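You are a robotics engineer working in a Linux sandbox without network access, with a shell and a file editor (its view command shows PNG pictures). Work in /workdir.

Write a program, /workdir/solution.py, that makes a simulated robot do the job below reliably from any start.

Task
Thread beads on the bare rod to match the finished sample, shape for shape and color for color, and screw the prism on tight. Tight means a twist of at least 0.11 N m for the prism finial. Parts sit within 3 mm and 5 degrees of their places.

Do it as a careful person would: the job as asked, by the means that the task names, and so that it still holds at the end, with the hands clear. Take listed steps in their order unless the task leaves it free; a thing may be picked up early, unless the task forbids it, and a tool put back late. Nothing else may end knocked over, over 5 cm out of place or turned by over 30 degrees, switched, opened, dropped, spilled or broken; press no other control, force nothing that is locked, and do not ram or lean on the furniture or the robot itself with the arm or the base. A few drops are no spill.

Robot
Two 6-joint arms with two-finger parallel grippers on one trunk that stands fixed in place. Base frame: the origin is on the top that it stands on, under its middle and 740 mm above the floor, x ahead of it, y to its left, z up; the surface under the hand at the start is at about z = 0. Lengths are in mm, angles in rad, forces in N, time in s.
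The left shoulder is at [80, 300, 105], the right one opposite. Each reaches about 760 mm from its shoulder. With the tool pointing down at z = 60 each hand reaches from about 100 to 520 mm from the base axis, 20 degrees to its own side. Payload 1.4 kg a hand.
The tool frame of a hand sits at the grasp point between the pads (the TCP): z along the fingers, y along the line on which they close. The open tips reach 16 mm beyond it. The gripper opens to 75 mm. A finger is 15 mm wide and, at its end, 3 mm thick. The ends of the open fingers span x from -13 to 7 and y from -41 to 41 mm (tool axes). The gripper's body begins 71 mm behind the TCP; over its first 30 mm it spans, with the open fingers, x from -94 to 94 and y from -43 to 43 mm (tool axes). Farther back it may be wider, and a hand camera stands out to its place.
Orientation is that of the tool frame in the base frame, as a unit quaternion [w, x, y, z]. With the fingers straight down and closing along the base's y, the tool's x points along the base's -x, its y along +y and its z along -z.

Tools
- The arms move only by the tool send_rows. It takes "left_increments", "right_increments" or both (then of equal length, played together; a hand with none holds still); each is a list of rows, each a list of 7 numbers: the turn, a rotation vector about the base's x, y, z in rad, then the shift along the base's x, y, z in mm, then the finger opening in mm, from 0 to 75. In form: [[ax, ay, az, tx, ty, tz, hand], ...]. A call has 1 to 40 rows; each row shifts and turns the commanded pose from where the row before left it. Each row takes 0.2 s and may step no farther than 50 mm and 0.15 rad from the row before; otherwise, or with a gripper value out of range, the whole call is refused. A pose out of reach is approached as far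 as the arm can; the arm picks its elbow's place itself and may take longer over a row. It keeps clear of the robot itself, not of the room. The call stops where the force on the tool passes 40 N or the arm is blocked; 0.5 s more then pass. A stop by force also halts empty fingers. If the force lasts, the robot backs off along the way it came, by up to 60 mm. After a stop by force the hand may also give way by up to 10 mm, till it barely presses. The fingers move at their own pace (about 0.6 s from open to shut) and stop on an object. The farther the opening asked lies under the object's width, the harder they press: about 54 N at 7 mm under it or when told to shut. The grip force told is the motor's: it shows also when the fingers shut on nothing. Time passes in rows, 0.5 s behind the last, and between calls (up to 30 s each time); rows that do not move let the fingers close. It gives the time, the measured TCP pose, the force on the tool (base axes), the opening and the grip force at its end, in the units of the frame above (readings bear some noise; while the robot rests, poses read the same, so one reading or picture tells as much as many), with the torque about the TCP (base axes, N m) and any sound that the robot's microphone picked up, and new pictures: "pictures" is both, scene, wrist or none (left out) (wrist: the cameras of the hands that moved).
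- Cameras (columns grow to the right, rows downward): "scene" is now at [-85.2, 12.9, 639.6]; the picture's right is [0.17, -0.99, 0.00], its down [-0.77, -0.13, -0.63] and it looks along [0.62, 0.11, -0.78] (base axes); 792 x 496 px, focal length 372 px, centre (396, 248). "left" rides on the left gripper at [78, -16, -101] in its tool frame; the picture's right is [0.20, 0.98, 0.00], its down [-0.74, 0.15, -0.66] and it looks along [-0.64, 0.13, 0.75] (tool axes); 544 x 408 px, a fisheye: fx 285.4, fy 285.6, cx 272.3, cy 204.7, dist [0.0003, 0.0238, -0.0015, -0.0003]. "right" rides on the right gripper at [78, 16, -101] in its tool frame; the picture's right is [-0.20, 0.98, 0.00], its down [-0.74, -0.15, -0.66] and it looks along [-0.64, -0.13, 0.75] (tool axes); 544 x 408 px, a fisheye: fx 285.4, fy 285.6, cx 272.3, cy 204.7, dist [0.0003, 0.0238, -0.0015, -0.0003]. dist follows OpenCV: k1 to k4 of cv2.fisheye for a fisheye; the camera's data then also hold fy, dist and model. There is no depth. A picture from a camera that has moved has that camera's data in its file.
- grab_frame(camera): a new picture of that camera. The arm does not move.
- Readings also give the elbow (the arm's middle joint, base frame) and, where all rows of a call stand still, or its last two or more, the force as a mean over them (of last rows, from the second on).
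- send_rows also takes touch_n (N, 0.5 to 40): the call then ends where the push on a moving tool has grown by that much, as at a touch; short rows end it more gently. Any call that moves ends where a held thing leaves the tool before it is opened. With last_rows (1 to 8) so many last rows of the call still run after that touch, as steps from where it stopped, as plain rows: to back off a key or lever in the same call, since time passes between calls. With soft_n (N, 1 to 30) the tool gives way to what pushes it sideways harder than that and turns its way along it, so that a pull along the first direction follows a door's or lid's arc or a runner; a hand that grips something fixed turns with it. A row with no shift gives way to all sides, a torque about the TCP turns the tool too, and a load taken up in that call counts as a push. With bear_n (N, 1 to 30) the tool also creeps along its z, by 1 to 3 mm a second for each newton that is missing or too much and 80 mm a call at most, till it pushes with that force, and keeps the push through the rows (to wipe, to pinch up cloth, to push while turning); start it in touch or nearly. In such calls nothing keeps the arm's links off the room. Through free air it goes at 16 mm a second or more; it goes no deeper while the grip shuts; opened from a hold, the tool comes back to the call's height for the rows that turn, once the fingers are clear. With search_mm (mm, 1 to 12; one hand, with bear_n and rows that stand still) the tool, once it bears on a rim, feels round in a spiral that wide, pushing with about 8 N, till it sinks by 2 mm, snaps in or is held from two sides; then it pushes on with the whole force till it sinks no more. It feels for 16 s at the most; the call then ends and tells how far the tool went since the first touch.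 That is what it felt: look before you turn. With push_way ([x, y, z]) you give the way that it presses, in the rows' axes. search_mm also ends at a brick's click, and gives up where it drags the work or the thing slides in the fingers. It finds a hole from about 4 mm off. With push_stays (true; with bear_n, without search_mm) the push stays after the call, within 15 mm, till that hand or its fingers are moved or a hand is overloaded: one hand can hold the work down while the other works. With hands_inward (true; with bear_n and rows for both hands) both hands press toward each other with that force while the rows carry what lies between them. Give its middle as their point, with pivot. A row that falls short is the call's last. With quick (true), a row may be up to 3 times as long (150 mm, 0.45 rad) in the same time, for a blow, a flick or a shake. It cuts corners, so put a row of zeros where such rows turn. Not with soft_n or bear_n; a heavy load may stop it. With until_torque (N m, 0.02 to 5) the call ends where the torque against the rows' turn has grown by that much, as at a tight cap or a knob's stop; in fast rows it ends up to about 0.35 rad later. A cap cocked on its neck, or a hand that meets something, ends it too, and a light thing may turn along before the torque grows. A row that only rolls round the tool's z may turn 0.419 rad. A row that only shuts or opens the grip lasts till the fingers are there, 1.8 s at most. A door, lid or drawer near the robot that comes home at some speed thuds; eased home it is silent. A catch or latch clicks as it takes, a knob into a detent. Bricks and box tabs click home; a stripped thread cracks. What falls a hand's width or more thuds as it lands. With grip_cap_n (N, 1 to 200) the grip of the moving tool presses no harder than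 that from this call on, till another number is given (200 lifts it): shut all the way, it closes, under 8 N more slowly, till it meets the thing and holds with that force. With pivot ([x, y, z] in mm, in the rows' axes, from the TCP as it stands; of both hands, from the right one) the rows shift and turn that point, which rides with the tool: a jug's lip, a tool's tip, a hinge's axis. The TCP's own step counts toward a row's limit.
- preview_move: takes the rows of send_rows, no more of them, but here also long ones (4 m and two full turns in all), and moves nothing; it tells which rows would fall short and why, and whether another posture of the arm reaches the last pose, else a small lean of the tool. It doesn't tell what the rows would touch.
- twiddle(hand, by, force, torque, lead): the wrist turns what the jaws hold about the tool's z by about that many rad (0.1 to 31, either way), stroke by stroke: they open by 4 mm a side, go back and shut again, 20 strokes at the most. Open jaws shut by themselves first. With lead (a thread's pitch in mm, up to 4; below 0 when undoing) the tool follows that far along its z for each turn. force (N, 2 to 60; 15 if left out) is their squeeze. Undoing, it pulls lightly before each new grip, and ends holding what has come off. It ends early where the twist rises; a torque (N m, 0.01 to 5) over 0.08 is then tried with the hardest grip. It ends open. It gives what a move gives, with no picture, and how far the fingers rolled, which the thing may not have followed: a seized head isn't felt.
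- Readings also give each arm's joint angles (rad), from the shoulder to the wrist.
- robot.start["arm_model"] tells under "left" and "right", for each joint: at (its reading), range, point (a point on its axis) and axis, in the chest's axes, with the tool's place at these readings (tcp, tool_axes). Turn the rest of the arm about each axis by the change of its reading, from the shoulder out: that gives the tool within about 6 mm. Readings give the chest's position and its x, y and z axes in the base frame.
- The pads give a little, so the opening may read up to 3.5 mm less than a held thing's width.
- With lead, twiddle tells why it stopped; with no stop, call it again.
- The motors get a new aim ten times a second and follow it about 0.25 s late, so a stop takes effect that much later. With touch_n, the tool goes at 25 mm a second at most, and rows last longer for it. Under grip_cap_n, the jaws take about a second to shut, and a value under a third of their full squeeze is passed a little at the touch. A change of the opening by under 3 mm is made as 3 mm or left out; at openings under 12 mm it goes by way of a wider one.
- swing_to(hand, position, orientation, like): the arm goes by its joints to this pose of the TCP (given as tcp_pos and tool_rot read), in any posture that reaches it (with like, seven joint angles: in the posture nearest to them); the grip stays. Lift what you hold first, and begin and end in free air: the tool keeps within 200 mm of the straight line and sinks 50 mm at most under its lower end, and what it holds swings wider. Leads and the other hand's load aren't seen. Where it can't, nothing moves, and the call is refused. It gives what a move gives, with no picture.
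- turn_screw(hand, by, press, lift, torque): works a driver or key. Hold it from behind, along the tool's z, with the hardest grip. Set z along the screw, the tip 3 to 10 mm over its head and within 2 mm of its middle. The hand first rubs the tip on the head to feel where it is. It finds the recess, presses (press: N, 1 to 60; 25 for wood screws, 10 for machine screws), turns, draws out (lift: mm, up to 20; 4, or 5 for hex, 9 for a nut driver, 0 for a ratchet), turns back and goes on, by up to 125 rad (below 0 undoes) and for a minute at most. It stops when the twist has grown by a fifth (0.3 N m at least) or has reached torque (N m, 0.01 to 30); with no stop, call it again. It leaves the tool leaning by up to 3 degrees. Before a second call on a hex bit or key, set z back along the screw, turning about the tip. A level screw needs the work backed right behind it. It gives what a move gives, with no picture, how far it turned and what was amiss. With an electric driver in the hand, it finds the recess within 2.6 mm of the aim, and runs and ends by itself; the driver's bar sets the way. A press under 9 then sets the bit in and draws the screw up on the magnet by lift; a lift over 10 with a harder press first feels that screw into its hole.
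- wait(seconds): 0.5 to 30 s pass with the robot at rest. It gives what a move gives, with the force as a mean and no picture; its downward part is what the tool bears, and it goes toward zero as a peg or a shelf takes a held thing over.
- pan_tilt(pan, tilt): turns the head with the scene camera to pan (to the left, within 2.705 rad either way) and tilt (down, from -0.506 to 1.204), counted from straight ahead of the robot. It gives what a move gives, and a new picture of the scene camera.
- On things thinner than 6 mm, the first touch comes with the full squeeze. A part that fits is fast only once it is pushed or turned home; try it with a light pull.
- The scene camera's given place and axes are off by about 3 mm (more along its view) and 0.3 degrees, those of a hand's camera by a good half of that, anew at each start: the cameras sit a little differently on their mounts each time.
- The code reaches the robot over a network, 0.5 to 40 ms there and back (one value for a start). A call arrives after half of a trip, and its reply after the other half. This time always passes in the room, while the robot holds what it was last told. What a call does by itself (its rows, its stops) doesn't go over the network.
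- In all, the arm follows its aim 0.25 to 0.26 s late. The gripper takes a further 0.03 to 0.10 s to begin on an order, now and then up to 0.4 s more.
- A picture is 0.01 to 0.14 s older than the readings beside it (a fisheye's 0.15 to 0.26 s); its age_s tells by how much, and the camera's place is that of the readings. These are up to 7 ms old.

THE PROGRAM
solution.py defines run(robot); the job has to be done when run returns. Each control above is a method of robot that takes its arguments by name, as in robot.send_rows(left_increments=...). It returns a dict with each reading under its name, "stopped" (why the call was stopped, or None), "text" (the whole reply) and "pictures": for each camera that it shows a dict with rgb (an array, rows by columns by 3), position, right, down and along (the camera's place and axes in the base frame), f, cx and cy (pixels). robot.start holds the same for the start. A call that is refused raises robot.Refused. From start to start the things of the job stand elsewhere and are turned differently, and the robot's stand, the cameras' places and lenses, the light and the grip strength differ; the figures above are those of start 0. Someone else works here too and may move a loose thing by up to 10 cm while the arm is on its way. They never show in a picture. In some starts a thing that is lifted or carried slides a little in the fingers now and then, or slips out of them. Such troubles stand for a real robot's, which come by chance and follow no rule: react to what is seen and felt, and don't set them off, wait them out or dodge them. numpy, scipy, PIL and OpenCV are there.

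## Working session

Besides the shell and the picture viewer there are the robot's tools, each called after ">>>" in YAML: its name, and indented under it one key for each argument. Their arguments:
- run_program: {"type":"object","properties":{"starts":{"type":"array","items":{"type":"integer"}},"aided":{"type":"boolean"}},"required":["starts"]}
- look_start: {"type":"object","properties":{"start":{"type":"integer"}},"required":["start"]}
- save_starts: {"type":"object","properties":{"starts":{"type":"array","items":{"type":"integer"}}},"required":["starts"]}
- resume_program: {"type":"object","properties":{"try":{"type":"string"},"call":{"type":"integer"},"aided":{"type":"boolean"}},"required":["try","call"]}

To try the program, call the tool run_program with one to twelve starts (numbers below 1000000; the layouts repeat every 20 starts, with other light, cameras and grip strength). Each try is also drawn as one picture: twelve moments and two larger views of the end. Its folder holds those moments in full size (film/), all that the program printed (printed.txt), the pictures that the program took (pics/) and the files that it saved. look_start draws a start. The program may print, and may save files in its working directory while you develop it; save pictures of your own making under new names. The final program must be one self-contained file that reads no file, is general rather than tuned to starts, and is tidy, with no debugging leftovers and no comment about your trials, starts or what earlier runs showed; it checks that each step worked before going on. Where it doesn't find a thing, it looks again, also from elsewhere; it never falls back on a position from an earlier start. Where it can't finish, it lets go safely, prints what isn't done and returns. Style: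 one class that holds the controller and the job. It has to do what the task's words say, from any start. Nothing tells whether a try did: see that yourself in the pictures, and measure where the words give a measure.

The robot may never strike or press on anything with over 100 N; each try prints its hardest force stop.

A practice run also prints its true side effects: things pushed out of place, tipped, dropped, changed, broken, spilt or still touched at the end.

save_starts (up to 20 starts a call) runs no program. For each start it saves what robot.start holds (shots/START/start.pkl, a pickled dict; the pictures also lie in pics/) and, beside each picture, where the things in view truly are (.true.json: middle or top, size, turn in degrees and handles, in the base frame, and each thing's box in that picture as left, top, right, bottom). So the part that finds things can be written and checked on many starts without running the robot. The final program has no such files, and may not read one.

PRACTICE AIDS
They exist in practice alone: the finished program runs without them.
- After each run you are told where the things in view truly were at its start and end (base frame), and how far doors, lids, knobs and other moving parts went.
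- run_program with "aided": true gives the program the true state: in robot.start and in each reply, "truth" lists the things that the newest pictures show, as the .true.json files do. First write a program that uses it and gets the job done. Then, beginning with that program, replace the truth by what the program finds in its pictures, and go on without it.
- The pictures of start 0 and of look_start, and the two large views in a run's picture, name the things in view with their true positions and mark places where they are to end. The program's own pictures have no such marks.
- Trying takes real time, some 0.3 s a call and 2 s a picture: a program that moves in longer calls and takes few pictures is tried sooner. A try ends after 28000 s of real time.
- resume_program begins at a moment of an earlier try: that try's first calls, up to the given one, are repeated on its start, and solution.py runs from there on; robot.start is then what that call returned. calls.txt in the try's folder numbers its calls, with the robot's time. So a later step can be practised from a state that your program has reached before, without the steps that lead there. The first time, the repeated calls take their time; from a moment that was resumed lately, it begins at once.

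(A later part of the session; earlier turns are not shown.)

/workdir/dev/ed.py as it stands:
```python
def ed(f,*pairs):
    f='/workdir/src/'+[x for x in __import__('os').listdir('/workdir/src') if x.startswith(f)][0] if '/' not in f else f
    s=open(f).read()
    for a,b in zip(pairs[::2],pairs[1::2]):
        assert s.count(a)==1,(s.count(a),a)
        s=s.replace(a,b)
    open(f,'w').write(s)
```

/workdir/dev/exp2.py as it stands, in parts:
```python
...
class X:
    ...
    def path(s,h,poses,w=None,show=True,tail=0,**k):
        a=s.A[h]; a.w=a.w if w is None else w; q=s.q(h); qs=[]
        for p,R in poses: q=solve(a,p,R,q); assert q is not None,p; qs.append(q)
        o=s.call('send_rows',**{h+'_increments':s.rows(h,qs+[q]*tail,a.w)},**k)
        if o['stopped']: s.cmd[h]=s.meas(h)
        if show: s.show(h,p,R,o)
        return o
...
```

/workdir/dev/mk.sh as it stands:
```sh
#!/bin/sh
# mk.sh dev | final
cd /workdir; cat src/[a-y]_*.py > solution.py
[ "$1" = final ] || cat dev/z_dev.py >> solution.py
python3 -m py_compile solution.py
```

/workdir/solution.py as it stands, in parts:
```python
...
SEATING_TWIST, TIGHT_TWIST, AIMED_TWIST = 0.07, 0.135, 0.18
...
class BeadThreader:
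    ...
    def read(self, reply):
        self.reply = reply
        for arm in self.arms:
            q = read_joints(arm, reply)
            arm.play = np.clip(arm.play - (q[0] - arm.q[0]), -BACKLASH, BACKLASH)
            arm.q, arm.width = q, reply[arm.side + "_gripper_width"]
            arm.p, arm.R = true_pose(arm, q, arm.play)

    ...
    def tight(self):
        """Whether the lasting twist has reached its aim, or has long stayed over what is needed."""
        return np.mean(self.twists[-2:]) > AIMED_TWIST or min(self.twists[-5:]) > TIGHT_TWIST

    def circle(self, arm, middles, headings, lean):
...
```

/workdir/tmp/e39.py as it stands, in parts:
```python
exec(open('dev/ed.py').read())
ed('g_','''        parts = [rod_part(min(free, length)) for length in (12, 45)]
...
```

View /workdir/tmp/m.png

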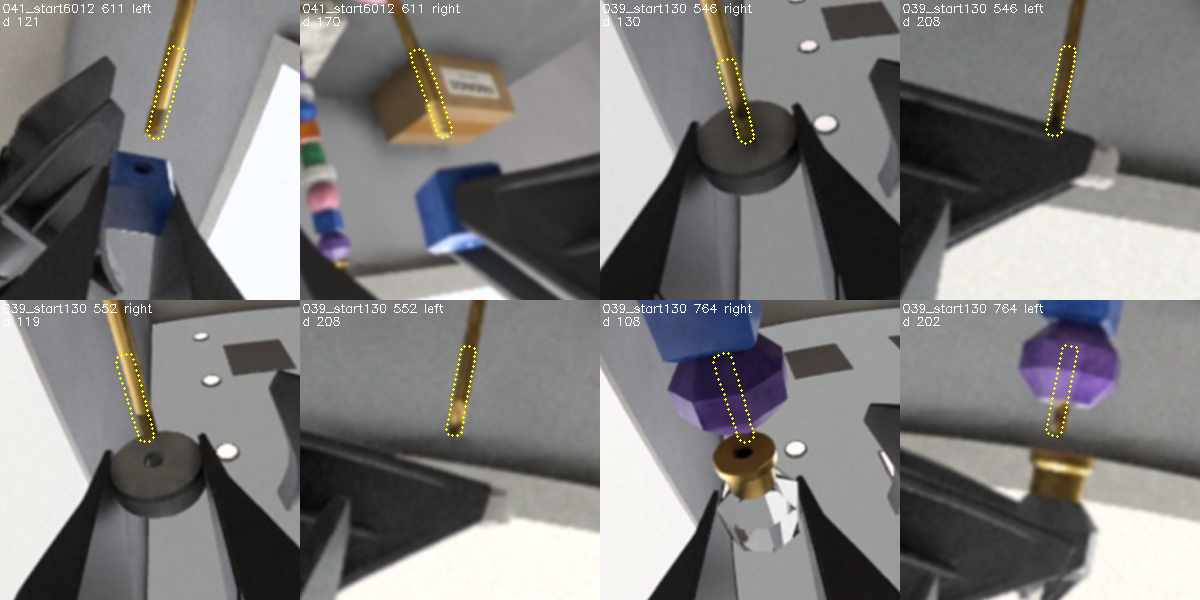

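```bash
cd /workdir && python3 - <<'E'
exec(open('dev/ed.py').read())
ed('g_','''        """Whether the lasting twist has reached its aim, or has long stayed over what is needed."""
        return np.mean(self.twists[-2:]) > AIMED_TWIST or min(self.twists[-5:]) > TIGHT_TWIST
''','''        """Whether the lasting twist has reached its aim, or has been over what is needed again and again."""
        return np.mean(self.twists[-2:]) > AIMED_TWIST or sum(twist > TIGHT_TWIST for twist in self.twists[-8:]) >= 5
''')
E
sh dev/mk.sh final && cp solution.py final_v2.py && cp -r src src_bak42 && diff final_v1.py solution.py; awk 'length>120' solution.py | wc -l; grep -c '^class ' solution.py; grep -n -e 'open(' -e truth -e pickle -e imwrite solution.py; python3 -m pyflakes solution.py 2>&1 | head; md5sum solution.py
```

```text
1782,1783c1782,1783
<         """Whether the lasting twist has reached its aim, or has long stayed over what is needed."""
<         return np.mean(self.twists[-2:]) > AIMED_TWIST or min(self.twists[-5:]) > TIGHT_TWIST
---
>         """Whether the lasting twist has reached its aim, or has been over what is needed again and again."""
>         return np.mean(self.twists[-2:]) > AIMED_TWIST or sum(twist > TIGHT_TWIST for twist in self.twists[-8:]) >= 5
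0
1
python3.13: No module named pyflakes
030f35e8f462ecc48bf9a897060ed7de  solution.py
```

>>> run_program:
  starts: [13000,14001,15004,16008,17009,18011,19015,20018,21010,22012,23003,24016]

```text
start 13000: the program ran to its end; ended at 1526 s after 913 calls; force stops 0; side effects: none; picture: runs/042_start13000/film.png
truly, at the start (base frame, mm): marble foot middle [257.0, 44.0, 132.0], turned -72.0 degrees; flat onyx bead middle [380.0, 85.0, 7.0], turned 124.0 degrees; round amethyst bead middle [120.0, 86.0, 14.0], turned 9.0 degrees; flat moonstone bead middle [227.0, -191.0, 7.0], turned 5.0 degrees; faceted lapis bead middle [334.0, 191.0, 13.0], turned -133.0 degrees; cube amber bead middle [313.0, 325.0, 11.0], turned -66.0 degrees; barrel jade bead middle [412.0, 11.0, 13.0], turned -16.0 degrees; flat moonstone bead middle [362.0, 396.0, 7.0], turned -143.0 degrees; round rose quartz bead middle [305.0, -187.0, 14.0], turned 129.0 degrees; cube lapis bead middle [409.0, 184.0, 11.0], turned 44.0 degrees; faceted amethyst bead middle [474.0, -91.0, 13.0], turned -76.0 degrees; prism finial middle [144.0, 17.0, 17.0], turned -102.0 degrees; square post middle [342.0, -420.0, 14.0], turned 4.0 degrees; medium ring cone middle [262.0, -355.0, 34.0], turned -90.0 degrees; bangle bar middle [422.0, -460.0, 23.0], turned -88.0 degrees; barrel amber bead middle [273.0, 189.0, 13.0], turned -53.0 degrees
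truly, at the end (base frame, mm): marble foot middle [240.0, 54.0, 132.0], turned -94.0 degrees; flat onyx bead middle [240.0, 54.0, 43.0], turned 79.0 degrees; round amethyst bead middle [240.0, 54.0, 64.0], turned 42.0 degrees; flat moonstone bead middle [240.0, 55.0, 172.0], turned 6.0 degrees; faceted lapis bead middle [240.0, 55.0, 105.0], turned 174.0 degrees; cube amber bead middle [240.0, 55.0, 128.0], turned -125.0 degrees; barrel jade bead middle [240.0, 54.0, 152.0], turned -17.0 degrees; flat moonstone bead middle [240.0, 55.0, 85.0], turned 148.0 degrees; round rose quartz bead middle [240.0, 55.0, 193.0], turned 106.0 degrees; cube lapis bead middle [240.0, 54.0, 218.0], turned -7.0 degrees; faceted amethyst bead middle [240.0, 55.0, 241.0], turned -76.0 degrees; prism finial middle [240.0, 54.0, 284.0], turned 129.0 degrees; square post middle [342.0, -420.0, 14.0], turned 4.0 degrees; medium ring cone middle [262.0, -355.0, 34.0], turned -90.0 degrees; short ring cone middle [267.0, -422.0, 26.0], turned -90.0 degrees; bangle bar middle [422.0, -460.0, 23.0], turned -88.0 degrees
The sample, from the bottom: flat black, round violet, flat white, faceted blue, cube amber, barrel green, flat white, round pink, cube blue, faceted violet.
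Done: the beads match the sample and the prism is screwed on tight.

start 14001: the program ran to its end; ended at 1530 s after 942 calls; force stops 0; side effects: none; picture: runs/042_start14001/film.png
truly, at the start (base frame, mm): marble foot middle [320.0, 7.0, 132.0], turned 105.0 degrees; flat onyx bead middle [90.0, -16.0, 7.0], turned 111.0 degrees; round amethyst bead middle [444.0, -17.0, 14.0], turned -84.0 degrees; flat moonstone bead middle [152.0, -75.0, 7.0], turned 88.0 degrees; faceted lapis bead middle [327.0, 127.0, 13.0], turned -99.0 degrees; cube amber bead middle [178.0, 270.0, 11.0], turned 0.0 degrees; barrel jade bead middle [501.0, -88.0, 13.0], turned 143.0 degrees; flat moonstone bead middle [188.0, 65.0, 7.0], turned 52.0 degrees; round rose quartz bead middle [207.0, -68.0, 14.0], turned -72.0 degrees; cube lapis bead middle [229.0, 235.0, 11.0], turned 100.0 degrees; faceted amethyst bead middle [336.0, -185.0, 13.0], turned -52.0 degrees; prism finial middle [269.0, -212.0, 17.0], turned 91.0 degrees; medium ring cone middle [262.0, -405.0, 34.0], turned -90.0 degrees; round jade bead middle [354.0, -118.0, 14.0], turned -154.0 degrees; square post middle [342.0, -470.0, 14.0], turned 4.0 degrees; barrel amber bead middle [273.0, 139.0, 13.0], turned -53.0 degrees
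truly, at the end (base frame, mm): marble foot middle [321.0, 8.0, 132.0], turned 104.0 degrees; flat onyx bead middle [321.0, 8.0, 43.0], turned -129.0 degrees; round amethyst bead middle [321.0, 8.0, 64.0], turned -115.0 degrees; flat moonstone bead middle [321.0, 8.0, 172.0], turned 116.0 degrees; faceted lapis bead middle [321.0, 8.0, 105.0], turned -129.0 degrees; cube amber bead middle [321.0, 8.0, 128.0], turned -9.0 degrees; barrel jade bead middle [321.0, 8.0, 152.0], turned 140.0 degrees; flat moonstone bead middle [321.0, 8.0, 85.0], turned -115.0 degrees; round rose quartz bead middle [321.0, 8.0, 193.0], turned -53.0 degrees; cube lapis bead middle [321.0, 8.0, 218.0], turned 91.0 degrees; faceted amethyst bead middle [321.0, 8.0, 241.0], turned -19.0 degrees; prism finial middle [321.0, 8.0, 284.0], turned 160.0 degrees; medium ring cone middle [262.0, -405.0, 34.0], turned -90.0 degrees; square post middle [342.0, -470.0, 14.0], turned 4.0 degrees; short ring cone middle [267.0, -472.0, 26.0], turned -90.0 degrees; bangle bar middle [422.0, -510.0, 23.0], turned -88.0 degrees
The sample, from the bottom: flat black, round violet, flat white, faceted blue, cube amber, barrel green, flat white, round pink, cube blue, faceted violet.
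Done: the beads match the sample and the prism is screwed on tight.

start 15004: the program ran to its end; ended at 1580 s after 947 calls; force stops 0; side effects: none; picture: runs/042_start15004/film.png
truly, at the start (base frame, mm): marble foot middle [290.0, -175.0, 132.0], turned 107.0 degrees; flat onyx bead middle [410.0, -40.0, 7.0], turned 56.0 degrees; round amethyst bead middle [439.0, 22.0, 14.0], turned 81.0 degrees; flat moonstone bead middle [293.0, -295.0, 7.0], turned -119.0 degrees; faceted lapis bead middle [222.0, -68.0, 13.0], turned -173.0 degrees; cube amber bead middle [304.0, 114.0, 11.0], turned 74.0 degrees; barrel jade bead middle [409.0, -123.0, 13.0], turned -3.0 degrees; flat moonstone bead middle [92.0, 158.0, 7.0], turned 125.0 degrees; round rose quartz bead middle [287.0, -366.0, 14.0], turned 112.0 degrees; cube lapis bead middle [298.0, 186.0, 11.0], turned -75.0 degrees; faceted amethyst bead middle [119.0, -97.0, 13.0], turned 128.0 degrees; prism finial middle [382.0, -298.0, 17.0], turned -167.0 degrees; round jade bead middle [404.0, -218.0, 14.0], turned -154.0 degrees; medium ring cone middle [312.0, -505.0, 34.0], turned -90.0 degrees; supply carton middle [657.0, 340.0, 40.0], turned -86.0 degrees; barrel amber bead middle [323.0, 39.0, 13.0], turned -53.0 degrees
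truly, at the end (base frame, mm): marble foot middle [292.0, -173.0, 132.0], turned 104.0 degrees; flat onyx bead middle [291.0, -173.0, 43.0], turned 81.0 degrees; round amethyst bead middle [292.0, -173.0, 64.0], turned 92.0 degrees; flat moonstone bead middle [291.0, -173.0, 172.0], turned 179.0 degrees; faceted lapis bead middle [292.0, -173.0, 105.0], turned 139.0 degrees; cube amber bead middle [291.0, -173.0, 128.0], turned 68.0 degrees; barrel jade bead middle [291.0, -173.0, 152.0], turned -91.0 degrees; flat moonstone bead middle [291.0, -173.0, 85.0], turned 46.0 degrees; round rose quartz bead middle [292.0, -173.0, 193.0], turned 97.0 degrees; cube lapis bead middle [292.0, -173.0, 218.0], turned -109.0 degrees; faceted amethyst bead middle [291.0, -173.0, 241.0], turned 45.0 degrees; prism finial middle [292.0, -173.0, 284.0], turned 156.0 degrees; medium ring cone middle [312.0, -505.0, 34.0], turned -90.0 degrees; medium ring cone middle [242.0, -540.0, 34.0], turned -90.0 degrees; short ring cone middle [317.0, -572.0, 26.0], turned -90.0 degrees
The sample, from the bottom: flat black, round violet, flat white, faceted blue, cube amber, barrel green, flat white, round pink, cube blue, faceted violet.
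A setback: the right arm found no free way.
A setback: the right arm found no free way.
Done: the beads match the sample and the prism is screwed on tight.

start 16008: the program ran to its end; ended at 1486 s after 897 calls; force stops 0; side effects: none; picture: runs/042_start16008/film.png
truly, at the start (base frame, mm): marble foot middle [373.0, 61.0, 132.0], turned 127.0 degrees; flat onyx bead middle [332.0, -142.0, 7.0], turned 48.0 degrees; round amethyst bead middle [242.0, 104.0, 14.0], turned -98.0 degrees; flat moonstone bead middle [357.0, -217.0, 7.0], turned 103.0 degrees; faceted lapis bead middle [187.0, 78.0, 13.0], turned 171.0 degrees; cube amber bead middle [357.0, 350.0, 11.0], turned 12.0 degrees; barrel jade bead middle [517.0, 24.0, 13.0], turned -49.0 degrees; flat moonstone bead middle [261.0, 221.0, 7.0], turned 101.0 degrees; round rose quartz bead middle [212.0, -186.0, 14.0], turned -148.0 degrees; cube lapis bead middle [400.0, 269.0, 11.0], turned 19.0 degrees; faceted amethyst bead middle [130.0, -35.0, 13.0], turned -125.0 degrees; prism finial middle [111.0, 45.0, 17.0], turned 89.0 degrees; medium ring cone middle [312.0, -355.0, 34.0], turned -90.0 degrees; finished sample middle [526.0, 240.0, 158.0], turned -61.0 degrees; square post middle [392.0, -420.0, 14.0], turned 4.0 degrees; barrel amber bead middle [323.0, 189.0, 13.0], turned -53.0 degrees
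truly, at the end (base frame, mm): marble foot middle [373.0, 62.0, 132.0], turned 126.0 degrees; flat onyx bead middle [373.0, 62.0, 43.0], turned 73.0 degrees; round amethyst bead middle [373.0, 62.0, 64.0], turned -14.0 degrees; flat moonstone bead middle [373.0, 62.0, 172.0], turned 119.0 degrees; faceted lapis bead middle [373.0, 62.0, 105.0], turned -109.0 degrees; cube amber bead middle [373.0, 62.0, 128.0], turned 7.0 degrees; barrel jade bead middle [373.0, 62.0, 152.0], turned -15.0 degrees; flat moonstone bead middle [373.0, 62.0, 85.0], turned 31.0 degrees; round rose quartz bead middle [373.0, 62.0, 193.0], turned -92.0 degrees; cube lapis bead middle [373.0, 62.0, 218.0], turned 6.0 degrees; faceted amethyst bead middle [373.0, 61.0, 241.0], turned -64.0 degrees; prism finial middle [373.0, 62.0, 284.0], turned 64.0 degrees; medium ring cone middle [312.0, -355.0, 34.0], turned -90.0 degrees; tall ring cone middle [242.0, -460.0, 42.0], turned -90.0 degrees; short ring cone middle [317.0, -422.0, 26.0], turned -90.0 degrees; medium ring cone middle [242.0, -390.0, 34.0], turned -90.0 degrees
The sample, from the bottom: flat black, round violet, flat white, faceted blue, cube amber, barrel green, flat white, round pink, cube blue, faceted violet.
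Done: the beads match the sample and the prism is screwed on tight.

start 17009: the program ran to its end; ended at 1577 s after 978 calls; force stops 0; side effects: none; picture: runs/042_start17009/film.png
truly, at the start (base frame, mm): marble foot middle [330.0, 19.0, 132.0], turned 82.0 degrees; flat onyx bead middle [499.0, -142.0, 7.0], turned -41.0 degrees; round amethyst bead middle [213.0, 200.0, 14.0], turned 158.0 degrees; flat moonstone bead middle [197.0, -240.0, 7.0], turned -54.0 degrees; faceted lapis bead middle [258.0, -83.0, 13.0], turned -124.0 degrees; cube amber bead middle [124.0, 177.0, 11.0], turned 121.0 degrees; barrel jade bead middle [208.0, 0.0, 13.0], turned 102.0 degrees; flat moonstone bead middle [354.0, 133.0, 7.0], turned 0.0 degrees; round rose quartz bead middle [265.0, -225.0, 14.0], turned 50.0 degrees; cube lapis bead middle [204.0, 82.0, 11.0], turned -68.0 degrees; faceted amethyst bead middle [52.0, -94.0, 13.0], turned -63.0 degrees; prism finial middle [134.0, 51.0, 17.0], turned -102.0 degrees; medium ring cone middle [262.0, -405.0, 34.0], turned -90.0 degrees; square post middle [342.0, -470.0, 14.0], turned 4.0 degrees; round jade bead middle [354.0, -118.0, 14.0], turned -154.0 degrees; barrel amber bead middle [273.0, 139.0, 13.0], turned -53.0 degrees
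truly, at the end (base frame, mm): marble foot middle [330.0, 19.0, 132.0], turned 81.0 degrees; flat onyx bead middle [330.0, 19.0, 43.0], turned -18.0 degrees; round amethyst bead middle [330.0, 19.0, 64.0], turned 154.0 degrees; flat moonstone bead middle [329.0, 19.0, 172.0], turned -26.0 degrees; faceted lapis bead middle [330.0, 19.0, 105.0], turned -160.0 degrees; cube amber bead middle [330.0, 19.0, 128.0], turned 178.0 degrees; barrel jade bead middle [330.0, 19.0, 152.0], turned 86.0 degrees; flat moonstone bead middle [330.0, 20.0, 85.0], turned -25.0 degrees; round rose quartz bead middle [330.0, 19.0, 193.0], turned 74.0 degrees; cube lapis bead middle [330.0, 19.0, 218.0], turned -3.0 degrees; faceted amethyst bead middle [330.0, 19.0, 241.0], turned -155.0 degrees; prism finial middle [330.0, 19.0, 284.0], turned 140.0 degrees; medium ring cone middle [262.0, -405.0, 34.0], turned -90.0 degrees; square post middle [342.0, -470.0, 14.0], turned 4.0 degrees; short ring cone middle [267.0, -472.0, 26.0], turned -90.0 degrees; bangle bar middle [422.0, -510.0, 23.0], turned -88.0 degrees
The sample, from the bottom: flat black, round violet, flat white, faceted blue, cube amber, barrel green, flat white, round pink, cube blue, faceted violet.
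Done: the beads match the sample and the prism is screwed on tight.

start 18011: the program ran to its end; ended at 1626 s after 992 calls; force stops 0; side effects: none; picture: runs/042_start18011/film.png
truly, at the start (base frame, mm): marble foot middle [304.0, 40.0, 132.0], turned 76.0 degrees; flat onyx bead middle [277.0, -143.0, 7.0], turned 17.0 degrees; round amethyst bead middle [309.0, -72.0, 14.0], turned -19.0 degrees; flat moonstone bead middle [513.0, -116.0, 7.0], turned -136.0 degrees; faceted lapis bead middle [477.0, 29.0, 13.0], turned 10.0 degrees; cube amber bead middle [386.0, 329.0, 11.0], turned 19.0 degrees; barrel jade bead middle [343.0, -126.0, 13.0], turned 30.0 degrees; flat moonstone bead middle [164.0, 124.0, 7.0], turned -158.0 degrees; round rose quartz bead middle [356.0, -211.0, 14.0], turned -91.0 degrees; cube lapis bead middle [322.0, 235.0, 11.0], turned 95.0 degrees; faceted amethyst bead middle [108.0, 28.0, 13.0], turned -48.0 degrees; prism finial middle [178.0, 312.0, 17.0], turned 47.0 degrees; finished sample middle [472.0, 174.0, 158.0], turned -55.0 degrees; medium ring cone middle [312.0, -405.0, 34.0], turned -90.0 degrees; barrel amber bead middle [323.0, 139.0, 13.0], turned -53.0 degrees; square post middle [392.0, -470.0, 14.0], turned 4.0 degrees
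truly, at the end (base frame, mm): marble foot middle [298.0, 38.0, 132.0], turned 70.0 degrees; flat onyx bead middle [298.0, 37.0, 43.0], turned 1.0 degrees; round amethyst bead middle [297.0, 38.0, 64.0], turned 26.0 degrees; flat moonstone bead middle [298.0, 38.0, 172.0], turned -108.0 degrees; faceted lapis bead middle [298.0, 38.0, 105.0], turned 15.0 degrees; cube amber bead middle [298.0, 38.0, 128.0], turned -7.0 degrees; barrel jade bead middle [298.0, 38.0, 152.0], turned 53.0 degrees; flat moonstone bead middle [298.0, 38.0, 85.0], turned 159.0 degrees; round rose quartz bead middle [298.0, 38.0, 193.0], turned -76.0 degrees; cube lapis bead middle [298.0, 37.0, 218.0], turned 92.0 degrees; faceted amethyst bead middle [298.0, 37.0, 241.0], turned 13.0 degrees; prism finial middle [298.0, 38.0, 284.0], turned 127.0 degrees; medium ring cone middle [312.0, -405.0, 34.0], turned -90.0 degrees; medium ring cone middle [242.0, -440.0, 34.0], turned -90.0 degrees; short ring cone middle [317.0, -472.0, 26.0], turned -90.0 degrees
The sample, from the bottom: flat black, round violet, flat white, faceted blue, cube amber, barrel green, flat white, round pink, cube blue, faceted violet.
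Done: the beads match the sample and the prism is screwed on tight.

start 19015: the program ran to its end; ended at 1616 s after 963 calls; force stops 0; side effects: none; picture: runs/042_start19015/film.png
truly, at the start (base frame, mm): marble foot middle [332.0, 10.0, 132.0], turned -90.0 degrees; flat onyx bead middle [291.0, -91.0, 7.0], turned -110.0 degrees; round amethyst bead middle [426.0, 256.0, 14.0], turned 152.0 degrees; flat moonstone bead middle [314.0, -186.0, 7.0], turned 91.0 degrees; faceted lapis bead middle [267.0, 143.0, 13.0], turned -61.0 degrees; cube amber bead middle [224.0, -100.0, 11.0], turned 139.0 degrees; barrel jade bead middle [521.0, -157.0, 13.0], turned -96.0 degrees; flat moonstone bead middle [458.0, 111.0, 7.0], turned 43.0 degrees; round rose quartz bead middle [131.0, -85.0, 14.0], turned -21.0 degrees; cube lapis bead middle [269.0, 279.0, 11.0], turned -121.0 degrees; faceted amethyst bead middle [484.0, -17.0, 13.0], turned 87.0 degrees; prism finial middle [158.0, 92.0, 17.0], turned -17.0 degrees; medium ring cone middle [312.0, -405.0, 34.0], turned -90.0 degrees; barrel amber bead middle [323.0, 139.0, 13.0], turned -53.0 degrees; square post middle [392.0, -470.0, 14.0], turned 4.0 degrees; round jade bead middle [404.0, -118.0, 14.0], turned -154.0 degrees
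truly, at the end (base frame, mm): marble foot middle [332.0, 12.0, 132.0], turned -93.0 degrees; flat onyx bead middle [332.0, 12.0, 43.0], turned -104.0 degrees; round amethyst bead middle [332.0, 12.0, 64.0], turned 110.0 degrees; flat moonstone bead middle [332.0, 12.0, 85.0], turned 69.0 degrees; faceted lapis bead middle [332.0, 12.0, 105.0], turned -23.0 degrees; cube amber bead middle [332.0, 12.0, 128.0], turned 175.0 degrees; barrel jade bead middle [332.0, 12.0, 152.0], turned -66.0 degrees; flat moonstone bead middle [332.0, 12.0, 172.0], turned 46.0 degrees; round rose quartz bead middle [332.0, 12.0, 193.0], turned 10.0 degrees; cube lapis bead middle [332.0, 12.0, 218.0], turned -96.0 degrees; faceted amethyst bead middle [332.0, 12.0, 241.0], turned 107.0 degrees; prism finial middle [332.0, 12.0, 284.0], turned 142.0 degrees; medium ring cone middle [312.0, -405.0, 34.0], turned -90.0 degrees; medium ring cone middle [242.0, -440.0, 34.0], turned -90.0 degrees; short ring cone middle [317.0, -472.0, 26.0], turned -90.0 degrees
The sample, from the bottom: flat black, round violet, flat white, faceted blue, cube amber, barrel green, flat white, round pink, cube blue, faceted violet.
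A setback: the flat white bead left the fingers.
A setback: the round pink bead left the fingers.
Done: the beads match the sample and the prism is screwed on tight.

start 20018: the program ran to its end; ended at 1673 s after 1004 calls; force stops 0; side effects: none; picture: runs/042_start20018/film.png
truly, at the start (base frame, mm): marble foot middle [284.0, 7.0, 132.0], turned -63.0 degrees; flat onyx bead middle [303.0, -204.0, 7.0], turned -79.0 degrees; round amethyst bead middle [503.0, 378.0, 14.0], turned 1.0 degrees; flat moonstone bead middle [151.0, 32.0, 7.0], turned 55.0 degrees; cube amber bead middle [191.0, 159.0, 11.0], turned 87.0 degrees; barrel jade bead middle [317.0, 130.0, 13.0], turned 64.0 degrees; flat moonstone bead middle [281.0, 309.0, 7.0], turned 141.0 degrees; round rose quartz bead middle [477.0, -145.0, 14.0], turned -166.0 degrees; cube lapis bead middle [377.0, 358.0, 11.0], turned -175.0 degrees; faceted amethyst bead middle [118.0, -157.0, 13.0], turned 122.0 degrees; prism finial middle [398.0, 78.0, 17.0], turned -96.0 degrees; square post middle [392.0, -370.0, 14.0], turned 4.0 degrees; medium ring cone middle [312.0, -305.0, 34.0], turned -90.0 degrees; barrel amber bead middle [323.0, 239.0, 13.0], turned -53.0 degrees; short ring cone middle [317.0, -372.0, 26.0], turned -90.0 degrees; bangle bar middle [472.0, -410.0, 23.0], turned -88.0 degrees
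truly, at the end (base frame, mm): marble foot middle [272.0, 16.0, 132.0], turned -78.0 degrees; flat onyx bead middle [272.0, 16.0, 43.0], turned -87.0 degrees; round amethyst bead middle [272.0, 16.0, 64.0], turned -93.0 degrees; flat moonstone bead middle [272.0, 16.0, 172.0], turned 15.0 degrees; faceted lapis bead middle [272.0, 15.0, 105.0], turned 137.0 degrees; cube amber bead middle [272.0, 15.0, 128.0], turned 82.0 degrees; barrel jade bead middle [272.0, 15.0, 152.0], turned 44.0 degrees; flat moonstone bead middle [272.0, 15.0, 85.0], turned 106.0 degrees; round rose quartz bead middle [272.0, 15.0, 193.0], turned -149.0 degrees; cube lapis bead middle [272.0, 16.0, 218.0], turned 156.0 degrees; faceted amethyst bead middle [272.0, 15.0, 241.0], turned 180.0 degrees; prism finial middle [272.0, 16.0, 284.0], turned -36.0 degrees; short ring cone middle [317.0, -372.0, 26.0], turned -90.0 degrees; tall ring cone middle [242.0, -410.0, 42.0], turned -90.0 degrees; short ring cone middle [312.0, -440.0, 26.0], turned -90.0 degrees; medium ring cone middle [312.0, -305.0, 34.0], turned -90.0 degrees
The sample, from the bottom: flat black, round violet, flat white, faceted blue, cube amber, barrel green, flat white, round pink, cube blue, faceted violet.
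A setback: the faceted blue bead left the fingers.
A setback: the prism left the fingers.
Done: the beads match the sample and the prism is screwed on tight.

start 21010: the program ran to its end; ended at 1609 s after 1044 calls; force stops 0; side effects: none; picture: runs/042_start21010/film.png
truly, at the start (base frame, mm): marble foot middle [323.0, 370.0, 132.0], turned -25.0 degrees; flat onyx bead middle [154.0, -254.0, 7.0], turned -44.0 degrees; round amethyst bead middle [282.0, -109.0, 14.0], turned -164.0 degrees; flat moonstone bead middle [479.0, -122.0, 7.0], turned -12.0 degrees; faceted lapis bead middle [203.0, 179.0, 13.0], turned 92.0 degrees; cube amber bead middle [187.0, 93.0, 11.0], turned 107.0 degrees; barrel jade bead middle [151.0, -62.0, 13.0], turned -30.0 degrees; flat moonstone bead middle [61.0, 155.0, 7.0], turned 158.0 degrees; round rose quartz bead middle [497.0, -30.0, 14.0], turned 78.0 degrees; cube lapis bead middle [354.0, 144.0, 11.0], turned -3.0 degrees; faceted amethyst bead middle [205.0, -90.0, 13.0], turned -3.0 degrees; prism finial middle [245.0, -1.0, 17.0], turned -53.0 degrees; square post middle [342.0, -420.0, 14.0], turned 4.0 degrees; medium ring cone middle [262.0, -355.0, 34.0], turned -90.0 degrees; bangle bar middle [422.0, -460.0, 23.0], turned -88.0 degrees; barrel amber bead middle [273.0, 189.0, 13.0], turned -53.0 degrees
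truly, at the end (base frame, mm): marble foot middle [318.0, 370.0, 132.0], turned -31.0 degrees; flat onyx bead middle [318.0, 370.0, 43.0], turned 88.0 degrees; round amethyst bead middle [318.0, 370.0, 64.0], turned -112.0 degrees; flat moonstone bead middle [318.0, 370.0, 85.0], turned 56.0 degrees; faceted lapis bead middle [318.0, 370.0, 105.0], turned 68.0 degrees; cube amber bead middle [318.0, 370.0, 128.0], turned -127.0 degrees; barrel jade bead middle [318.0, 370.0, 152.0], turned 54.0 degrees; flat moonstone bead middle [318.0, 370.0, 172.0], turned -3.0 degrees; round rose quartz bead middle [318.0, 370.0, 193.0], turned 119.0 degrees; cube lapis bead middle [318.0, 370.0, 218.0], turned 54.0 degrees; faceted amethyst bead middle [318.0, 370.0, 241.0], turned 74.0 degrees; prism finial middle [318.0, 370.0, 284.0], turned -164.0 degrees; medium ring cone middle [262.0, -355.0, 34.0], turned -90.0 degrees; square post middle [342.0, -420.0, 14.0], turned 4.0 degrees; short ring cone middle [267.0, -422.0, 26.0], turned -90.0 degrees; bangle bar middle [422.0, -460.0, 23.0], turned -88.0 degrees
The sample, from the bottom: flat black, round violet, flat white, faceted blue, cube amber, barrel green, flat white, round pink, cube blue, faceted violet.
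Done: the beads match the sample and the prism is screwed on tight.

start 22012: the program ran to its end; ended at 1635 s after 1020 calls; force stops 0; side effects: none; picture: runs/042_start22012/film.png
truly, at the start (base frame, mm): marble foot middle [217.0, -109.0, 132.0], turned 109.0 degrees; flat onyx bead middle [390.0, -187.0, 7.0], turned -1.0 degrees; round amethyst bead middle [331.0, -69.0, 14.0], turned -163.0 degrees; flat moonstone bead middle [149.0, -246.0, 7.0], turned -45.0 degrees; faceted lapis bead middle [162.0, 133.0, 13.0], turned 87.0 degrees; cube amber bead middle [353.0, 20.0, 11.0], turned 53.0 degrees; barrel jade bead middle [106.0, -179.0, 13.0], turned 2.0 degrees; flat moonstone bead middle [166.0, 71.0, 7.0], turned -69.0 degrees; round rose quartz bead middle [30.0, -123.0, 14.0], turned -63.0 degrees; cube lapis bead middle [102.0, 35.0, 11.0], turned 124.0 degrees; faceted amethyst bead middle [237.0, -255.0, 13.0], turned -100.0 degrees; prism finial middle [273.0, 124.0, 17.0], turned 161.0 degrees; round jade bead middle [304.0, -218.0, 14.0], turned -154.0 degrees; supply carton middle [557.0, 340.0, 40.0], turned -86.0 degrees; finished sample middle [501.0, 42.0, 158.0], turned -79.0 degrees; medium ring cone middle [212.0, -505.0, 34.0], turned -90.0 degrees
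truly, at the end (base frame, mm): marble foot middle [217.0, -109.0, 132.0], turned 108.0 degrees; flat onyx bead middle [217.0, -109.0, 43.0], turned 30.0 degrees; round amethyst bead middle [216.0, -109.0, 64.0], turned -157.0 degrees; flat moonstone bead middle [217.0, -109.0, 172.0], turned -97.0 degrees; faceted lapis bead middle [217.0, -110.0, 105.0], turned 24.0 degrees; cube amber bead middle [217.0, -110.0, 128.0], turned -21.0 degrees; barrel jade bead middle [217.0, -109.0, 152.0], turned 24.0 degrees; flat moonstone bead middle [216.0, -109.0, 85.0], turned -80.0 degrees; round rose quartz bead middle [217.0, -109.0, 193.0], turned 8.0 degrees; cube lapis bead middle [217.0, -109.0, 218.0], turned 159.0 degrees; faceted amethyst bead middle [217.0, -109.0, 241.0], turned -113.0 degrees; prism finial middle [217.0, -109.0, 284.0], turned 35.0 degrees; medium ring cone middle [212.0, -505.0, 34.0], turned -90.0 degrees
The sample, from the bottom: flat black, round violet, flat white, faceted blue, cube amber, barrel green, flat white, round pink, cube blue, faceted violet.
A setback: the fingers did not get hold of the faceted violet bead.
Done: the beads match the sample and the prism is screwed on tight.

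start 23003: the program ran to its end; ended at 1616 s after 987 calls; force stops 0; side effects: none; picture: runs/042_start23003/film.png
truly, at the start (base frame, mm): marble foot middle [148.0, -76.0, 132.0], turned -122.0 degrees; flat onyx bead middle [297.0, -125.0, 7.0], turned -151.0 degrees; round amethyst bead middle [400.0, -21.0, 14.0], turned -104.0 degrees; flat moonstone bead middle [336.0, -192.0, 7.0], turned 161.0 degrees; faceted lapis bead middle [283.0, -52.0, 13.0], turned -147.0 degrees; cube amber bead middle [214.0, 136.0, 11.0], turned 67.0 degrees; barrel jade bead middle [215.0, -225.0, 13.0], turned -120.0 degrees; flat moonstone bead middle [358.0, 108.0, 7.0], turned 10.0 degrees; round rose quartz bead middle [318.0, -439.0, 14.0], turned -131.0 degrees; cube lapis bead middle [147.0, 166.0, 11.0], turned -18.0 degrees; faceted amethyst bead middle [361.0, -117.0, 13.0], turned 29.0 degrees; prism finial middle [307.0, -310.0, 17.0], turned 31.0 degrees; round jade bead middle [404.0, -218.0, 14.0], turned -154.0 degrees; finished sample middle [487.0, 93.0, 158.0], turned -70.0 degrees; medium ring cone middle [312.0, -505.0, 34.0], turned -90.0 degrees; supply carton middle [657.0, 340.0, 40.0], turned -86.0 degrees
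truly, at the end (base frame, mm): marble foot middle [148.0, -76.0, 132.0], turned -122.0 degrees; flat onyx bead middle [148.0, -76.0, 43.0], turned -144.0 degrees; round amethyst bead middle [148.0, -76.0, 64.0], turned -163.0 degrees; flat moonstone bead middle [148.0, -77.0, 172.0], turned -160.0 degrees; faceted lapis bead middle [148.0, -76.0, 105.0], turned -130.0 degrees; cube amber bead middle [148.0, -76.0, 128.0], turned -17.0 degrees; barrel jade bead middle [148.0, -77.0, 152.0], turned -54.0 degrees; flat moonstone bead middle [148.0, -76.0, 85.0], turned -10.0 degrees; round rose quartz bead middle [148.0, -76.0, 193.0], turned -7.0 degrees; cube lapis bead middle [149.0, -76.0, 218.0], turned 18.0 degrees; faceted amethyst bead middle [148.0, -75.0, 241.0], turned -35.0 degrees; prism finial middle [148.0, -76.0, 284.0], turned 23.0 degrees; medium ring cone middle [312.0, -505.0, 34.0], turned -90.0 degrees; medium ring cone middle [242.0, -540.0, 34.0], turned -90.0 degrees
The sample, from the bottom: flat black, round violet, flat white, faceted blue, cube amber, barrel green, flat white, round pink, cube blue, faceted violet.
A setback: the flat white bead left the fingers.
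A setback: the left arm found no free way.
Done: the beads match the sample and the prism is screwed on tight.

start 24016: the program ran to its end; ended at 1515 s after 955 calls; force stops 0; side effects: none; picture: runs/042_start24016/film.png
truly, at the start (base frame, mm): marble foot middle [310.0, -33.0, 132.0], turned -89.0 degrees; flat onyx bead middle [139.0, 126.0, 7.0], turned -69.0 degrees; round amethyst bead middle [260.0, 185.0, 14.0], turned 143.0 degrees; flat moonstone bead middle [306.0, -139.0, 7.0], turned -55.0 degrees; faceted lapis bead middle [469.0, 319.0, 13.0], turned -155.0 degrees; cube amber bead middle [154.0, -29.0, 11.0], turned 22.0 degrees; barrel jade bead middle [472.0, -55.0, 13.0], turned 10.0 degrees; flat moonstone bead middle [236.0, 127.0, 7.0], turned -84.0 degrees; round rose quartz bead middle [134.0, 44.0, 14.0], turned -47.0 degrees; cube lapis bead middle [248.0, 249.0, 11.0], turned -62.0 degrees; faceted amethyst bead middle [416.0, -6.0, 13.0], turned -72.0 degrees; prism finial middle [87.0, -174.0, 17.0], turned 3.0 degrees; medium ring cone middle [312.0, -405.0, 34.0], turned -90.0 degrees; finished sample middle [491.0, 144.0, 158.0], turned -125.0 degrees; barrel amber bead middle [323.0, 139.0, 13.0], turned -53.0 degrees; square post middle [392.0, -470.0, 14.0], turned 4.0 degrees
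truly, at the end (base frame, mm): marble foot middle [311.0, -33.0, 132.0], turned -90.0 degrees; flat onyx bead middle [311.0, -33.0, 43.0], turned -113.0 degrees; round amethyst bead middle [311.0, -32.0, 64.0], turned 137.0 degrees; flat moonstone bead middle [311.0, -33.0, 85.0], turned -68.0 degrees; faceted lapis bead middle [311.0, -32.0, 105.0], turned 99.0 degrees; cube amber bead middle [311.0, -33.0, 128.0], turned 82.0 degrees; barrel jade bead middle [311.0, -32.0, 152.0], turned 20.0 degrees; flat moonstone bead middle [311.0, -32.0, 172.0], turned -114.0 degrees; round rose quartz bead middle [311.0, -32.0, 193.0], turned -128.0 degrees; cube lapis bead middle [311.0, -32.0, 218.0], turned -90.0 degrees; faceted amethyst bead middle [311.0, -33.0, 241.0], turned -77.0 degrees; prism finial middle [311.0, -33.0, 284.0], turned -177.0 degrees; medium ring cone middle [312.0, -405.0, 34.0], turned -90.0 degrees; medium ring cone middle [242.0, -440.0, 34.0], turned -90.0 degrees; short ring cone middle [317.0, -472.0, 26.0], turned -90.0 degrees; tall ring cone middle [242.0, -510.0, 42.0], turned -90.0 degrees
The sample, from the bottom: flat black, round violet, flat white, faceted blue, cube amber, barrel green, flat white, round pink, cube blue, faceted violet.
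Done: the beads match the sample and the prism is screwed on tight.
```

```bash
cd /workdir && md5sum solution.py final_v2.py && tail -75 runs/042_start13000/calls.txt | cut -c1-110 | awk 'NR%1==0' | paste - - - | cut -c1-200; cat > dev/tw3.py <<'E'
import pickle,sys,glob,os,numpy as np
for run in sys.argv[1:]:
    L=pickle.load(open(f'{run}/log.pkl','rb')); S=sorted(glob.glob(run+'/st/*_stroke.pkl'))
    if not S: continue
    d=pickle.load(open(S[-1],'rb')); plan,mid,idle=d['args']; h=plan.arm.side; a=int(os.path.basename(S[-3])[:4]); T={}; line=[]; f0=None
    from scipy.spatial.transform import Rotation as Ro
    for i,(n,k,o) in enumerate(L):
        for x in o.get('truth') or []: T[x['name']]=x
        if i>a and k.get('grip_cap_n') and k[h+'_increments'][0][6]==0: line.append('|')
        if i>a and n=='wait' and k['seconds']>1:
            f,p=T['marble foot'],T['prism finial']; f0=f0 or (f['yaw'],p['yaw']-f['yaw'])
            w,x,y,z=o[h+'_tool_rot']; R=Ro.from_quat([x,y,z,w]).as_matrix(); hd=np.arctan2(R[1,2],R[0,2])
            hs=plan.headings; hd=hs.mean()+(hd-hs.mean()+np.pi)%(2*np.pi)-np.pi
            tw=np.mean([L[i+e][2][h+'_wrist_torque'][2] for e in range(4)])-np.interp(hd,hs[::-1],idle[::-1])
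            line.append(f"{tw:.2f}/p{-((p['yaw']-f['yaw']-f0[1]+180)%360-180):.0f}/f{-((f['yaw']-f0[0]+180)%360-180):.0f}")
    print(run[5:],' '.join(line))
E
python3 dev/tw3.py runs/039_* runs/041_*
```

```text
030f35e8f462ecc48bf9a897060ed7de  solution.py
030f35e8f462ecc48bf9a897060ed7de  final_v2.py
839 1391.6 s send_rows	840 1392.6 s wait	841 1392.6 s grab_frame
842 1393.3 s send_rows	843 1394.0 s send_rows	844 1394.8 s send_rows
845 1396.4 s send_rows	846 1399.5 s send_rows	847 1402.5 s wait
848 1403.5 s wait	849 1404.5 s wait	850 1405.5 s wait
851 1408.2 s send_rows	852 1410.9 s send_rows	853 1413.6 s send_rows
854 1414.5 s send_rows	855 1422.0 s send_rows	856 1423.0 s wait
857 1423.0 s grab_frame	858 1423.8 s send_rows	859 1424.6 s send_rows
860 1425.3 s send_rows	861 1426.9 s send_rows	862 1430.0 s send_rows
863 1432.7 s send_rows	864 1435.6 s send_rows	865 1438.3 s send_rows
866 1439.2 s send_rows	867 1446.7 s send_rows	868 1447.7 s wait
869 1447.7 s grab_frame	870 1448.7 s send_rows	871 1451.8 s send_rows
872 1454.8 s wait	873 1455.8 s wait	874 1456.8 s wait
875 1457.8 s wait	876 1460.5 s send_rows	877 1463.5 s wait
878 1464.5 s wait	879 1465.5 s wait	880 1466.5 s wait
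881 1468.2 s send_rows	882 1471.2 s wait	883 1472.2 s wait
884 1473.2 s wait	885 1474.2 s wait	886 1476.0 s send_rows
887 1479.0 s wait	888 1480.0 s wait	889 1481.0 s wait
890 1482.0 s wait	891 1483.7 s send_rows	892 1486.7 s wait
893 1487.7 s wait	894 1488.7 s wait	895 1489.7 s wait
896 1491.4 s send_rows	897 1494.4 s wait	898 1495.4 s wait
899 1496.4 s wait	900 1497.4 s wait	901 1499.1 s send_rows
902 1502.1 s wait	903 1503.1 s wait	904 1504.2 s wait
905 1505.2 s wait	906 1506.1 s send_rows	907 1506.8 s send_rows
908 1509.8 s send_rows	909 1512.3 s send_rows	910 1515.2 s send_rows
911 1518.7 s send_rows	912 1522.8 s send_rows	913 1526.3 s send_rows
039_start120 | | 0.08/p-0/f-0 0.19/p6/f-0 0.16/p14/f-0 0.01/p19/f2 0.11/p21/f5 0.23/p25/f8 0.21/p29/f10
039_start121 | | 0.09/p-0/f-0 0.15/p3/f-0 0.13/p9/f-0 0.24/p15/f-0
039_start123 | 0.08/p-0/f-0 | 0.02/p12/f-0 0.19/p36/f-0 0.24/p42/f-0
039_start124 | -0.03/p-0/f-0 -0.00/p13/f-0 | 0.07/p37/f-0 0.10/p43/f-0 0.00/p47/f-0 0.14/p49/f-0 0.20/p55/f-0 0.18/p61/f-0
039_start128 | | 0.11/p-0/f-0 -0.01/p1/f-0 0.10/p4/f-0 0.14/p11/f-0 0.16/p18/f-0 0.18/p23/f1 0.20/p29/f1
039_start129 | | 0.12/p-0/f-0 0.12/p6/f-0 0.16/p8/f5 0.17/p10/f9 0.22/p15/f10
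039_start130 | 0.05/p-0/f-0 0.07/p17/f-0 | 0.07/p24/f-0 0.09/p30/f-0 0.10/p37/f-0 0.12/p44/f-0 0.15/p51/f1 0.18/p57/f1 0.18/p62/f4 0.16/p67/f6 0.20/p69/f10
039_start131 | | 0.08/p-0/f-0 0.12/p7/f-0 0.17/p14/f-0 0.17/p18/f2 0.21/p23/f4
039_start135 | | 0.15/p-0/f-0 0.18/p6/f-0 0.17/p11/f2 0.18/p14/f5 0.22/p17/f8
039_start136 | 0.00/p-0/f-0 0.01/p25/f-0 | 0.18/p52/f-0 0.21/p58/f-0
039_start137 | 0.06/p-0/f-0 | 0.13/p25/f1 0.18/p32/f1 0.16/p37/f3 0.22/p42/f5
039_start138 | | 0.15/p-0/f-0 0.15/p7/f-0 0.18/p13/f-0 0.19/p19/f1
041_start12017 | | 0.14/p-0/f-0 0.16/p3/f3 0.18/p7/f6 0.19/p9/f10
041_start200 | | 0.11/p-0/f-0 0.18/p7/f-0 0.21/p13/f1
041_start201 | 0.02/p-0/f-0 0.05/p26/f-0 | 0.15/p53/f-0 0.16/p59/f-0 0.05/p61/f-0 0.18/p63/f-0 0.23/p70/f-0
041_start204 | -0.03/p-0/f-0 | 0.10/p26/f-0 0.12/p32/f-0 0.14/p39/f-0 0.18/p47/f-0 0.19/p51/f2
041_start208 | | 0.10/p-0/f-0 0.13/p7/f-0 0.14/p13/f1 0.17/p20/f1 0.17/p25/f2 0.16/p31/f3 0.20/p35/f5
041_start209 | -0.00/p-0/f-0 | 0.12/p26/f-0 0.15/p32/f-0 0.21/p35/f4
041_start211 | | 0.15/p-0/f-0 0.19/p4/f2 0.18/p8/f5
041_start215 0.02/p-0/f-0 | 0.06/p-167/f-0 | 0.17/p-141/f-0 0.14/p-137/f1 0.05/p-135/f1 0.02/p-135/f1 0.24/p-115/f4 0.27/p-112/f8
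041_start218 0.00/p-0/f-0 | | 0.09/p161/f-0 0.11/p166/f1 0.15/p172/f2 0.15/p178/f3 0.15/p-179/f6 0.18/p-176/f9 0.24/p-169/f9
041_start6012 | | 0.00/p-0/f-0 0.17/p15/f-0 0.17/p21/f-0 0.23/p27/f-0
041_start9016 | -0.02/p-0/f-0 | 0.14/p26/f-0 0.17/p33/f-0 0.18/p37/f3 0.18/p42/f5
```

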